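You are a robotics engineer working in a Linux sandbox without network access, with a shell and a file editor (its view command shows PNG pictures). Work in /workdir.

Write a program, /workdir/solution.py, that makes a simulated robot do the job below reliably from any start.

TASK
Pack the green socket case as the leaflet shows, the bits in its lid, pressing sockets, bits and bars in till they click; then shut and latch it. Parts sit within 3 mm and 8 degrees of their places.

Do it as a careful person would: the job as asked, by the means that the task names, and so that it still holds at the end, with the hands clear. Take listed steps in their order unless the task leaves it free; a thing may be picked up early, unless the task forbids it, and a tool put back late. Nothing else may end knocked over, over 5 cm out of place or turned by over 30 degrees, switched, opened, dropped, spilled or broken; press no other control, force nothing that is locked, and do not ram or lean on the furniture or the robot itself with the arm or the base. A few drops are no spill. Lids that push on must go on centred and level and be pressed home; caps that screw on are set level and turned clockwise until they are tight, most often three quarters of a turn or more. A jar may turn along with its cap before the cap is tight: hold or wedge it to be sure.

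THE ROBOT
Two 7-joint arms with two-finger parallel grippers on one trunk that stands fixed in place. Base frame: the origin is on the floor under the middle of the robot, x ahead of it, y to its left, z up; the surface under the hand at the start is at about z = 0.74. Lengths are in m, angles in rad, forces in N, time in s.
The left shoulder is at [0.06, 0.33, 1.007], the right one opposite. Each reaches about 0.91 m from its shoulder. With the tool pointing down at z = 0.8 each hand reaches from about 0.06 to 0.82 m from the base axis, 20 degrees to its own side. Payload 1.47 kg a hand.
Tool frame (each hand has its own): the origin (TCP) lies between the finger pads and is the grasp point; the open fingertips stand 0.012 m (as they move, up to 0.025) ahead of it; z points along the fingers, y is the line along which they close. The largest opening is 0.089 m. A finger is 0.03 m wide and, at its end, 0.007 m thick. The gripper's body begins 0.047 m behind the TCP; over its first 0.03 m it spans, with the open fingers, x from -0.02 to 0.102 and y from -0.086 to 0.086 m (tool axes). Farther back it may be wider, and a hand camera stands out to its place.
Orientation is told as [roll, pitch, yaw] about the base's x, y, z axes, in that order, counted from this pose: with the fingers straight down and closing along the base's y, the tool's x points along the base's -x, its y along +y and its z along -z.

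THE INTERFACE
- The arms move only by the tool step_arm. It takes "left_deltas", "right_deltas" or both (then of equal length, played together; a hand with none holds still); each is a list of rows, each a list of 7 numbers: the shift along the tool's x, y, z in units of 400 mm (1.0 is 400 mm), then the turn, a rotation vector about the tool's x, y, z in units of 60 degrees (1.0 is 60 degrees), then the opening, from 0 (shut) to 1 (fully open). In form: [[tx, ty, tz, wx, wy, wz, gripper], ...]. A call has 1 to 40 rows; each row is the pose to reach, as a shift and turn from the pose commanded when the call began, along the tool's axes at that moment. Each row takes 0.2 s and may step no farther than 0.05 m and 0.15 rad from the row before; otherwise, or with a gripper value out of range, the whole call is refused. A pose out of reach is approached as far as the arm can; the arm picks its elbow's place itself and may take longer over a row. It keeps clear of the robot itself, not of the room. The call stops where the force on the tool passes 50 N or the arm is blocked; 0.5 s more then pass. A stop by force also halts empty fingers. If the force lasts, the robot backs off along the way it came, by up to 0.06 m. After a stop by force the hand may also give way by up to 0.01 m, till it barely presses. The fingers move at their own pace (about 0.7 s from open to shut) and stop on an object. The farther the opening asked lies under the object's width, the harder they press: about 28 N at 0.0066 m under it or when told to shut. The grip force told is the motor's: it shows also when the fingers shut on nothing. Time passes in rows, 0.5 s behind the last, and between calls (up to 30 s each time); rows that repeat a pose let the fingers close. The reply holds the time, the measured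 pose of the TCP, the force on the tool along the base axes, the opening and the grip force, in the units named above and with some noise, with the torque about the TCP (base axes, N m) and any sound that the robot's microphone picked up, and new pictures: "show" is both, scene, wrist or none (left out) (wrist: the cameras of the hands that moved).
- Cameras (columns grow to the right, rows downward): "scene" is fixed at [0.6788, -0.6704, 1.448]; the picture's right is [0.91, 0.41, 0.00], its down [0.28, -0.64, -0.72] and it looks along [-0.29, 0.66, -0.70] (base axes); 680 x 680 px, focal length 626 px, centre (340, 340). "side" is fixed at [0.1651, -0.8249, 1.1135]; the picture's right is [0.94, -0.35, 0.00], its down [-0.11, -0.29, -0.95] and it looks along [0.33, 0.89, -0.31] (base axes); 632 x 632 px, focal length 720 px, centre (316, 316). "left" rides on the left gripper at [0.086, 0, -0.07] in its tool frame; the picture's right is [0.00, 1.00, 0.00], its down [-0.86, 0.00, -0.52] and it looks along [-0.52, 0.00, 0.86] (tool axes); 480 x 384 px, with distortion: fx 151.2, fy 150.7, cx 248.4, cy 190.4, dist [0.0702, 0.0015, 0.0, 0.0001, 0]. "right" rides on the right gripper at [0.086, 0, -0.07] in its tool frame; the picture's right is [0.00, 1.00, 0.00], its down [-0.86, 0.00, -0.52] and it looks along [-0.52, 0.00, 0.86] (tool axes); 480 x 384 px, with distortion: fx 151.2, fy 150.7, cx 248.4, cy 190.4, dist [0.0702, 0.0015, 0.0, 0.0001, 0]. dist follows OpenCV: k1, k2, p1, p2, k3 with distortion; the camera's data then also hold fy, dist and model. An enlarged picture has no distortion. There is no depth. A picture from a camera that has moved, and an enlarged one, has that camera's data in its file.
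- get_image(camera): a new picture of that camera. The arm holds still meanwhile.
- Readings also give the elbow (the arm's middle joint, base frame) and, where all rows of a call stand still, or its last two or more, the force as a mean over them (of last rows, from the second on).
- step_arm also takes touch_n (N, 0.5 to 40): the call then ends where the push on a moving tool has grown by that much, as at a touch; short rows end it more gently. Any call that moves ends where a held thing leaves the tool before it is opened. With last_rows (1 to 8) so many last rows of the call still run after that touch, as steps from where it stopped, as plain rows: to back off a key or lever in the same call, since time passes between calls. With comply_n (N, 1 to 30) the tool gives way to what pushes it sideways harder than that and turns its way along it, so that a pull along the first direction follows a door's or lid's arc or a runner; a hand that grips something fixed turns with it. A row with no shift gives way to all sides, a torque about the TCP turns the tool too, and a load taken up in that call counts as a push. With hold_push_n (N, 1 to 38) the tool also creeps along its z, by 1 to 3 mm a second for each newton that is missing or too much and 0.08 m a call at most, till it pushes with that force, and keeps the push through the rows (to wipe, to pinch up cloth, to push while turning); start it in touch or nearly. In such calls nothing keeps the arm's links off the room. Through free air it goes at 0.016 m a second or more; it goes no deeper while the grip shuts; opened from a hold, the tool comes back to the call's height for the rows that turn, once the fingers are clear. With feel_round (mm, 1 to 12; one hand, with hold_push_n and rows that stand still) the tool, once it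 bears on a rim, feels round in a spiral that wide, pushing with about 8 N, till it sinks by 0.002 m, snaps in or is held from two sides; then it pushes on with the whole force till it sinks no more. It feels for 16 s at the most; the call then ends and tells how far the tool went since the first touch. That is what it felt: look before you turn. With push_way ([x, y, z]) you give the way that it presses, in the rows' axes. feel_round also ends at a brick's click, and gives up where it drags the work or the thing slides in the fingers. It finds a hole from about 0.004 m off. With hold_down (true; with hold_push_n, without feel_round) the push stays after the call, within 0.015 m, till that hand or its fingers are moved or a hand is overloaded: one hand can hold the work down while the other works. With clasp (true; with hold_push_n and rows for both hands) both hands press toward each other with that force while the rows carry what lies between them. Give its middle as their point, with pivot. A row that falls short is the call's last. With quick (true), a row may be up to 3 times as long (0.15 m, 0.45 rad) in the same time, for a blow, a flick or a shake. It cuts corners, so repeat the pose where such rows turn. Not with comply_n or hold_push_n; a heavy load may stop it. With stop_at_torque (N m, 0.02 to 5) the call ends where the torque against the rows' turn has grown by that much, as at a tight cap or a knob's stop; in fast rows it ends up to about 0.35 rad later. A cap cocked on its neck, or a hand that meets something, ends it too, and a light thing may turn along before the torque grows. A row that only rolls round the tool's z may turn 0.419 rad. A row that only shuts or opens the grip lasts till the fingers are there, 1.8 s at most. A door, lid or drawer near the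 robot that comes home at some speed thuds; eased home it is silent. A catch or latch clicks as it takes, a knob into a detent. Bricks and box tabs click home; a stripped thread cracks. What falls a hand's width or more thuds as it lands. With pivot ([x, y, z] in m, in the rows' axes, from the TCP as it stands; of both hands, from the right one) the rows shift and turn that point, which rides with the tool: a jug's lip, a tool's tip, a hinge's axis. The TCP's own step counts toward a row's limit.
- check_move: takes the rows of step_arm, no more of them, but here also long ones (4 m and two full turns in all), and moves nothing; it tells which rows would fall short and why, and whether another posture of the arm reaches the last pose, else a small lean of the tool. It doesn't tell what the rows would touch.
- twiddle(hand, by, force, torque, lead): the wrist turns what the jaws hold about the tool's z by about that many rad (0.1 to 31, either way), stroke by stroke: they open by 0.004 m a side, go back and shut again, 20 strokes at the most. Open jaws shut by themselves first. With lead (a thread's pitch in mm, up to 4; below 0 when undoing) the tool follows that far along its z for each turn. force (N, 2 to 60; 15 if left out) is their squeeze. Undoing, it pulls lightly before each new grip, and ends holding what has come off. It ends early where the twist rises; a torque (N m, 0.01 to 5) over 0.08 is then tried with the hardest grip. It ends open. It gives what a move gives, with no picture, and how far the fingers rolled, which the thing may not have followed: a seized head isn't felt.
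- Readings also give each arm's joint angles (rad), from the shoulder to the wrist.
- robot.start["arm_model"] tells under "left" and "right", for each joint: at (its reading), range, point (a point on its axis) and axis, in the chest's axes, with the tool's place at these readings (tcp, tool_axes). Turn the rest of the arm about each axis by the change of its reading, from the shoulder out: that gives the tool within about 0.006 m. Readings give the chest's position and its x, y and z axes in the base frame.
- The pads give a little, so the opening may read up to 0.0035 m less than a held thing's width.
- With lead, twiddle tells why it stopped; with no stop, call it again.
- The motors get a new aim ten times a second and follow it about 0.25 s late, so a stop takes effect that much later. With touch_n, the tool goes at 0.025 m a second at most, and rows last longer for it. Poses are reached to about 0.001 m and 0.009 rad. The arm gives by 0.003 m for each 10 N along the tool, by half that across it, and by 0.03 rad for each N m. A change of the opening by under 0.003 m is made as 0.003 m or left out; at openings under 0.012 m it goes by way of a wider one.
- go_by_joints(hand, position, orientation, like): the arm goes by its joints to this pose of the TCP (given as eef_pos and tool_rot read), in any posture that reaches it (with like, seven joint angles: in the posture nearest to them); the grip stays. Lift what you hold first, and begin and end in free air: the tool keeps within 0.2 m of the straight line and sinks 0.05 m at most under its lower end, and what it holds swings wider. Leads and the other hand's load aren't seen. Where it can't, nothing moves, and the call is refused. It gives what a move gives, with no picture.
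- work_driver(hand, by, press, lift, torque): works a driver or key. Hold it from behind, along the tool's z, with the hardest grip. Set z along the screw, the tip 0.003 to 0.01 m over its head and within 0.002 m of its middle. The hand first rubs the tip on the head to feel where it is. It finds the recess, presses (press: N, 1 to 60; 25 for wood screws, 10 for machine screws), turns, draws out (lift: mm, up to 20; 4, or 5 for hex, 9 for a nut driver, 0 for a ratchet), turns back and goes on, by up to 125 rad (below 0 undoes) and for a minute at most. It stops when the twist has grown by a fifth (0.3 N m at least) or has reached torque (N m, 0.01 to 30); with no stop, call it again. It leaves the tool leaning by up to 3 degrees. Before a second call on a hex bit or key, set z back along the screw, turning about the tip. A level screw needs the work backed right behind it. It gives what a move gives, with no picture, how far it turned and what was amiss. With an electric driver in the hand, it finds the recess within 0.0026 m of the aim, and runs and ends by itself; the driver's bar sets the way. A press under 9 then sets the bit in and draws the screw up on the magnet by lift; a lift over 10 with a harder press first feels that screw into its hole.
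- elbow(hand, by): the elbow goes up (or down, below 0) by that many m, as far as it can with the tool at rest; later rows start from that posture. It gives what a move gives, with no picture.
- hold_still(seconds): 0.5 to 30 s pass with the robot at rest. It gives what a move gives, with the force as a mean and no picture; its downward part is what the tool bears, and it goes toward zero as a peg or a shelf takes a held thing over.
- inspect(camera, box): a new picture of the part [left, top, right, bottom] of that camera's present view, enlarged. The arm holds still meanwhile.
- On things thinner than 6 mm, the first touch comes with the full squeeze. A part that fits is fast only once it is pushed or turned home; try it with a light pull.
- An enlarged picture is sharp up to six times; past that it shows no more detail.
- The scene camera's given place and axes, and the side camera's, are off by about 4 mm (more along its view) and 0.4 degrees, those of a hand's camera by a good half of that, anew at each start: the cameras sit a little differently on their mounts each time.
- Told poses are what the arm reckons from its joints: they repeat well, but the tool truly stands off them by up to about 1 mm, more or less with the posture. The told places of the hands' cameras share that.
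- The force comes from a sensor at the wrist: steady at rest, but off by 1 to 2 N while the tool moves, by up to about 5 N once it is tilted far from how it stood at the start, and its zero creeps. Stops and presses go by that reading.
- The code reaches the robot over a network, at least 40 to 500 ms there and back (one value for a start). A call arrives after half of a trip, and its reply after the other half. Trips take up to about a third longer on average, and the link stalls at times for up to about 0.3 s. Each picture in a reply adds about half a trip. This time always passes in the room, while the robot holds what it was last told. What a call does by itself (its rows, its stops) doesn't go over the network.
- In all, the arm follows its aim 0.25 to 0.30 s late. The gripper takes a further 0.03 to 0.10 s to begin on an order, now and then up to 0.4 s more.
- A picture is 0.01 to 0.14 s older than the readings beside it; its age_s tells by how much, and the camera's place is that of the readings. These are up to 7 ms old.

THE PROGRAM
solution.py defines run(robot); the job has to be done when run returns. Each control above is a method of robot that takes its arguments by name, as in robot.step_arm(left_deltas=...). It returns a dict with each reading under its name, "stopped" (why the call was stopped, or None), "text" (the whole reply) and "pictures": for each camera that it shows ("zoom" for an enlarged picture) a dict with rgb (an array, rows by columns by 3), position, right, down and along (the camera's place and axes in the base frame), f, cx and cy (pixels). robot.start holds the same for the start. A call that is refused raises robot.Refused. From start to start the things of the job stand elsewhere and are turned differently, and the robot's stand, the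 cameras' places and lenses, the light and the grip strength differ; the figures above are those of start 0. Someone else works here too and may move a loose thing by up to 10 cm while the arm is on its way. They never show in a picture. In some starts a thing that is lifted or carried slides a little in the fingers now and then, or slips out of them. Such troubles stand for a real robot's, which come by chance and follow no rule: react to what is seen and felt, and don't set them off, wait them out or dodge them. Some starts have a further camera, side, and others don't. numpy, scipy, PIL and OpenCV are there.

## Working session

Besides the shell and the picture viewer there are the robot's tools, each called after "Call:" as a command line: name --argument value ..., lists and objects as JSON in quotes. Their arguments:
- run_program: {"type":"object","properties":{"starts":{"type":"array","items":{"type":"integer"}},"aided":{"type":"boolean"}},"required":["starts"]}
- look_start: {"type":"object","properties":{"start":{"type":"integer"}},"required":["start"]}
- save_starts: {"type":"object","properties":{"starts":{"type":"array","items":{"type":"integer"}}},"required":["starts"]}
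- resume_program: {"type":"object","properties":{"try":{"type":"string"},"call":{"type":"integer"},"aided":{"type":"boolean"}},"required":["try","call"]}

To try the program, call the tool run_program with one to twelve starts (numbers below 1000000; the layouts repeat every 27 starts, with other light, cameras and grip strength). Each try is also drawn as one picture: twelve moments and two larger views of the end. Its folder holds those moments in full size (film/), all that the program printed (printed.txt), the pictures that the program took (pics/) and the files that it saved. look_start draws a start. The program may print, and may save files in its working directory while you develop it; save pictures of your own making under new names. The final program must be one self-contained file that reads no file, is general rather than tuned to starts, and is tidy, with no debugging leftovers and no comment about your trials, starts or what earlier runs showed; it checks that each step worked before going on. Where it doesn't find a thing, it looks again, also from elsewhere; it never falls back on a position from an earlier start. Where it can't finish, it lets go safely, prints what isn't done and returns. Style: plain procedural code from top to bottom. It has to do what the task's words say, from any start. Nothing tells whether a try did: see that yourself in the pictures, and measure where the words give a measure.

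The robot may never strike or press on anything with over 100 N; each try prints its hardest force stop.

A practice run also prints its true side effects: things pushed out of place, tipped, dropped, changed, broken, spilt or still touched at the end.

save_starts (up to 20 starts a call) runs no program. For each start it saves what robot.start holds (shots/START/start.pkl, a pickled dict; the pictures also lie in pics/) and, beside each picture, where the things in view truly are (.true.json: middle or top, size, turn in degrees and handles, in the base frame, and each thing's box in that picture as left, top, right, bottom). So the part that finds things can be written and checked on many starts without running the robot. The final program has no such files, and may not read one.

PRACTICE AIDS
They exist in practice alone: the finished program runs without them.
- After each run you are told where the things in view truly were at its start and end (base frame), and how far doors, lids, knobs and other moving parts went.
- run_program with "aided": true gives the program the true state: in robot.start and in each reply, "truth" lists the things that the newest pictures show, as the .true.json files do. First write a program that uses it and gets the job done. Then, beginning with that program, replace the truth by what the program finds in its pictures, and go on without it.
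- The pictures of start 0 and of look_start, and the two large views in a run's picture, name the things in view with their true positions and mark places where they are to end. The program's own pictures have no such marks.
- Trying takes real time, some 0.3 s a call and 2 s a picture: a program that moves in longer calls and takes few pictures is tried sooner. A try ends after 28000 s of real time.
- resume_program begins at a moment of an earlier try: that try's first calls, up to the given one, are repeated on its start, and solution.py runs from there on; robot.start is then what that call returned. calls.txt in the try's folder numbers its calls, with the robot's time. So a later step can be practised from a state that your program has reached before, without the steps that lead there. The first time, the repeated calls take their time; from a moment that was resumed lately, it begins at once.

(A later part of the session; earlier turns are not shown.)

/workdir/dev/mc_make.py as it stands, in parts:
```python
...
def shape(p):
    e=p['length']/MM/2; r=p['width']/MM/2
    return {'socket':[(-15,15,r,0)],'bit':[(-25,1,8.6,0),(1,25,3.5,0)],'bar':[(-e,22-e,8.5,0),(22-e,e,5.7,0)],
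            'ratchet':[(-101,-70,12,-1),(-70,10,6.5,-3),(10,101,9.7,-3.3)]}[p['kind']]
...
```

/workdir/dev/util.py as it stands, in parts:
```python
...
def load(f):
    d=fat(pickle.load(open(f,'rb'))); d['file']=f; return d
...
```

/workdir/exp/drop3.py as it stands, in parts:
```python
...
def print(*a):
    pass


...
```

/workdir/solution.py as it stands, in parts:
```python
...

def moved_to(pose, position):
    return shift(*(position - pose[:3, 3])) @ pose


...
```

View /workdir/tmp/latches.png

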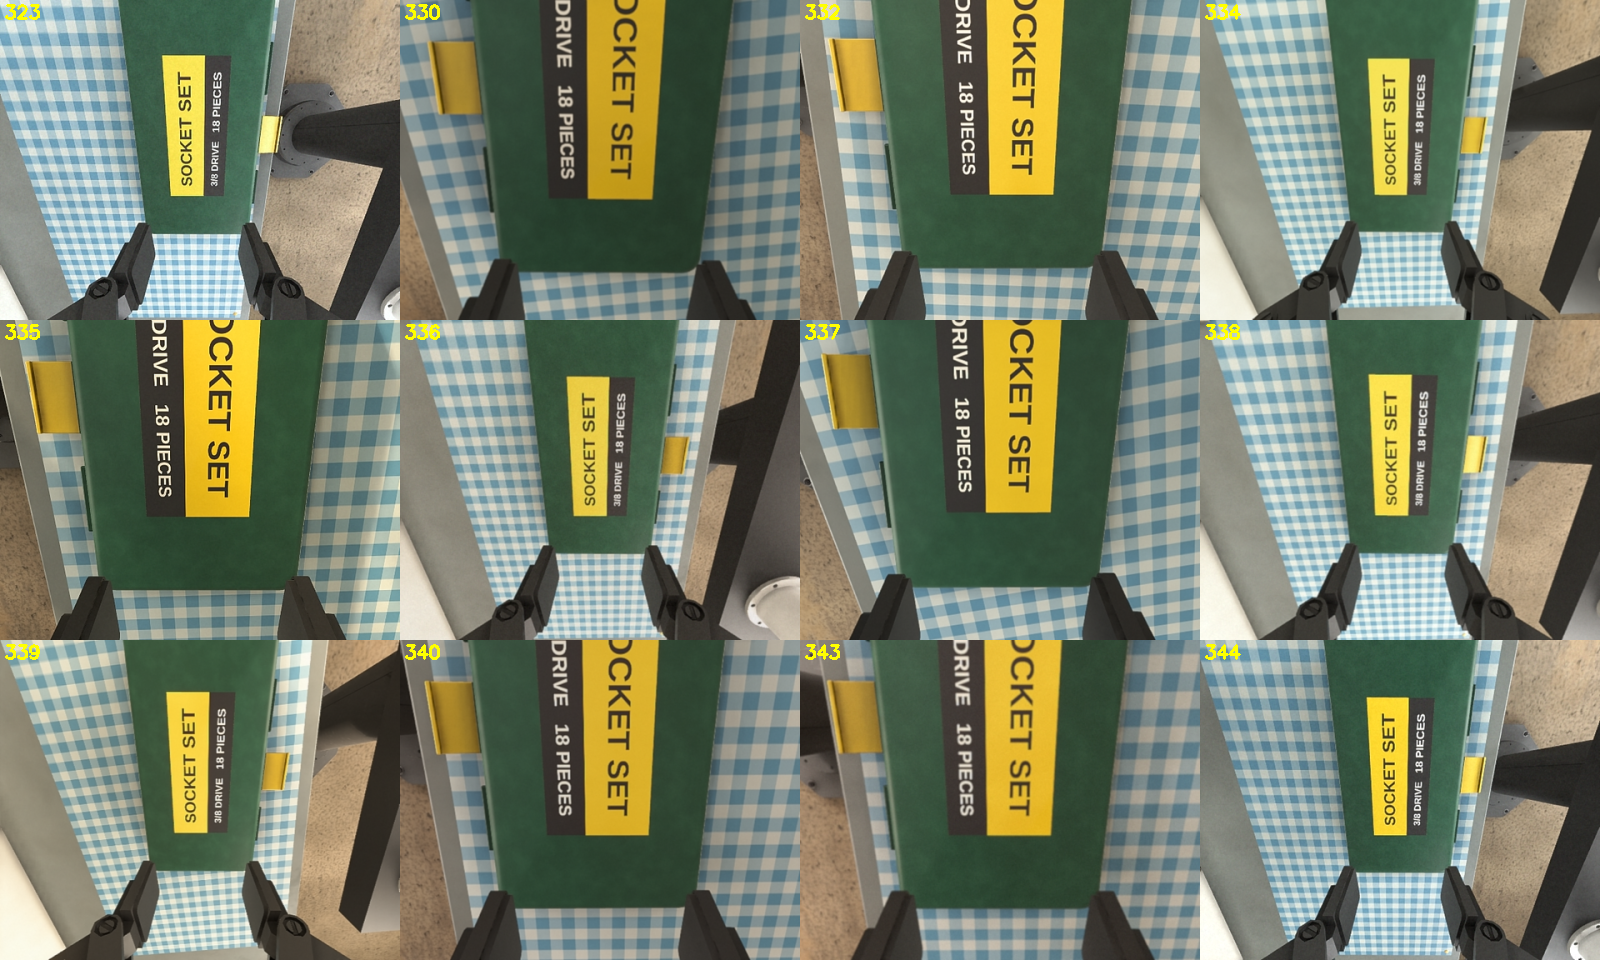

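View /workdir/tmp/ends.png

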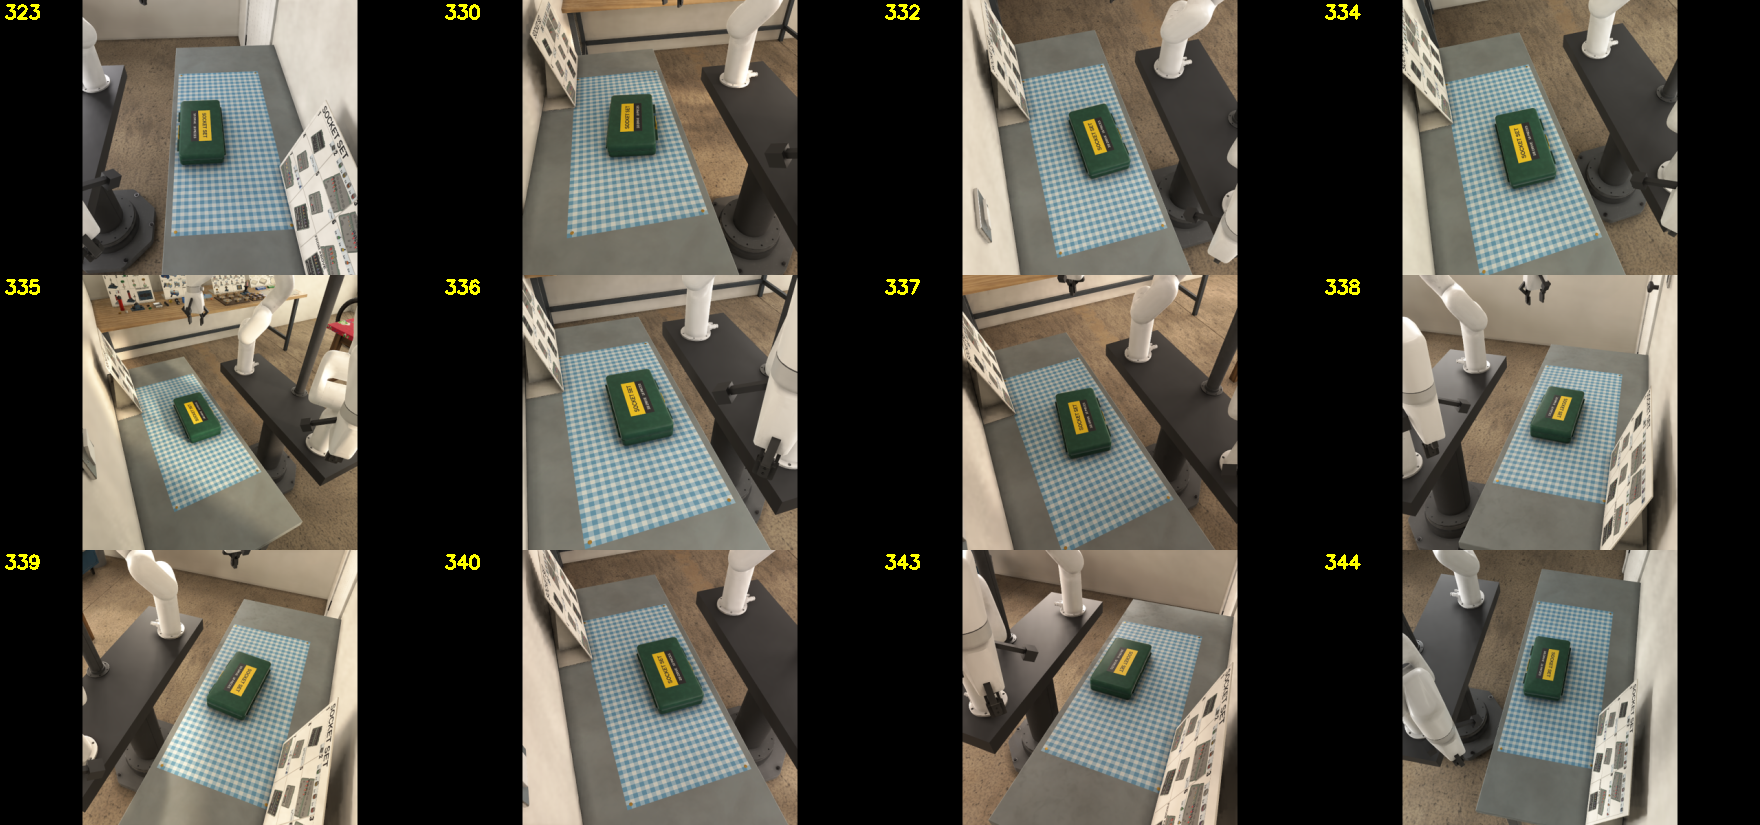

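```bash
cd /workdir; timeout 100 python3 - <<'E'
import cv2, numpy as np, glob, json
out=[]
for r in sorted(glob.glob('runs/044_*')):
    im=cv2.imread(sorted(glob.glob(r+'/film/*.png'))[-1])
    h=cv2.cvtColor(im,cv2.COLOR_BGR2HSV); m=np.uint8((abs(h[...,0].astype(int)-68)<18)&(h[...,1]>70)&(h[...,2]>25))
    n,l,s,c=cv2.connectedComponentsWithStats(m); x,y=c[1+s[1:,4].argmax()]
    R=int(0.75*max(s[1+s[1:,4].argmax(),2:4]))
    t=cv2.resize(cv2.getRectSubPix(im,(2*R,2*R),(x,y)),(380,380),interpolation=cv2.INTER_CUBIC); cv2.putText(t,r[-3:],(4,18),0,0.6,(0,255,255),2); out.append(t)
a=np.radians(-2.5); p=np.array([0.505+0.156*np.cos(a)-0.035*np.sin(a),0.076+0.156*np.sin(a)+0.035*np.cos(a),0.757])
P=sorted(glob.glob('runs/044_start334/pics/*_zoom.png'),key=lambda f:int(f.split('/')[-1].split('_')[0])); C=[]
for f in P[-45:]:
    j=json.load(open(f[:-3]+'json')); d=p-j['position']; z=d@j['along']
    u,v=j['f']*(d@j['right'])/z+j['cx'],j['f']*(d@j['down'])/z+j['cy']; im=cv2.imread(f)
    if 0.05<z<0.2 and 40<u<im.shape[1]-40 and 40<v<im.shape[0]-40: C.append((f,im,u,v,int(j['f']/z*0.055)))
print([c[0][-13:-9] for c in C])
for f,im,u,v,R in [C[-2],C[-4]]:
    t=cv2.resize(cv2.getRectSubPix(im,(2*R,2*R),(u,v)),(380,380),interpolation=cv2.INTER_CUBIC); cv2.putText(t,'334 '+f[-13:-9],(4,18),0,0.6,(0,255,255),2); out.append(t)
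cv2.imwrite('tmp/closer.png',np.vstack([np.hstack(out[i:i+4]) for i in range(0,12,4)]))
E
grep -n '"latched"\] =' -B3 solution.py | cut -c1-140; cmp solution.py runs/044_start344/solution.py && echo "solution.py is the tried file"; grep -n -i "start [0-9]\|trial\|earlier run\|debug\|pickle\|imwrite" solution.py
```

```text
['/857', '/858', '/860', '/861', '/907', '/908', '/910', '/911', '1037', '1039']
2337-                 for hand in HANDS}
2338-        if step_both(job, goals):
2339-            break
2340:    job["latched"] = job["clicked"]
solution.py is the tried file
```

View /workdir/tmp/closer.png

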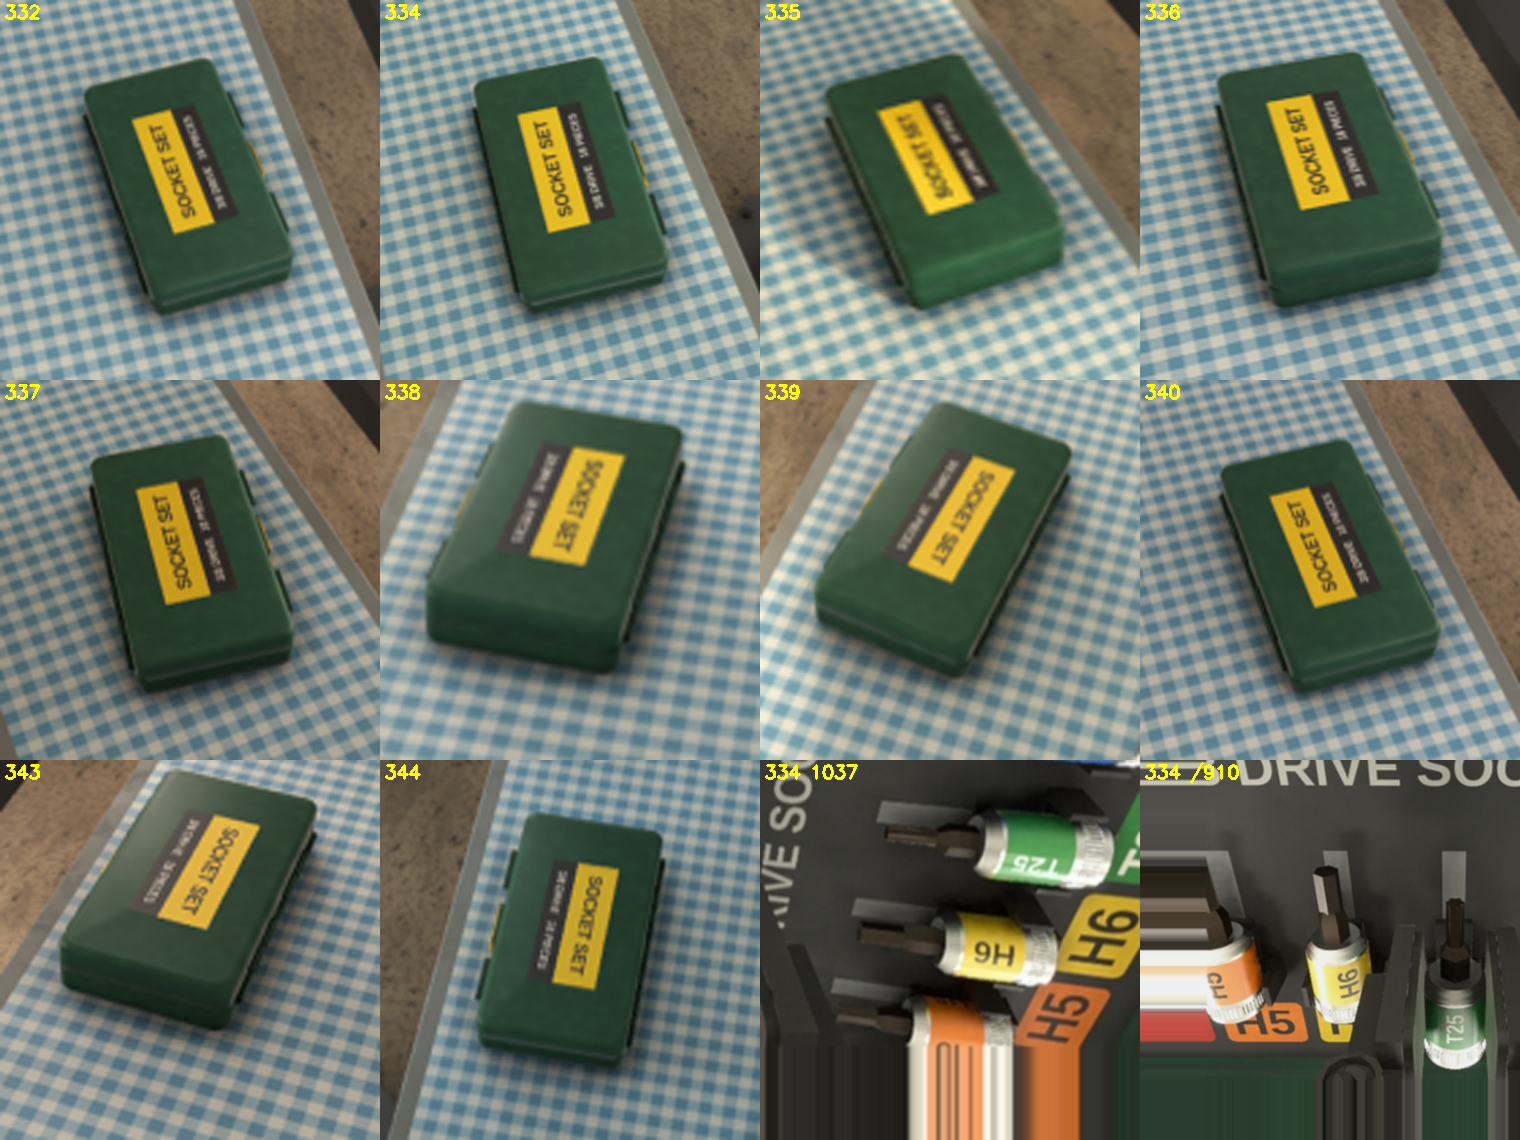

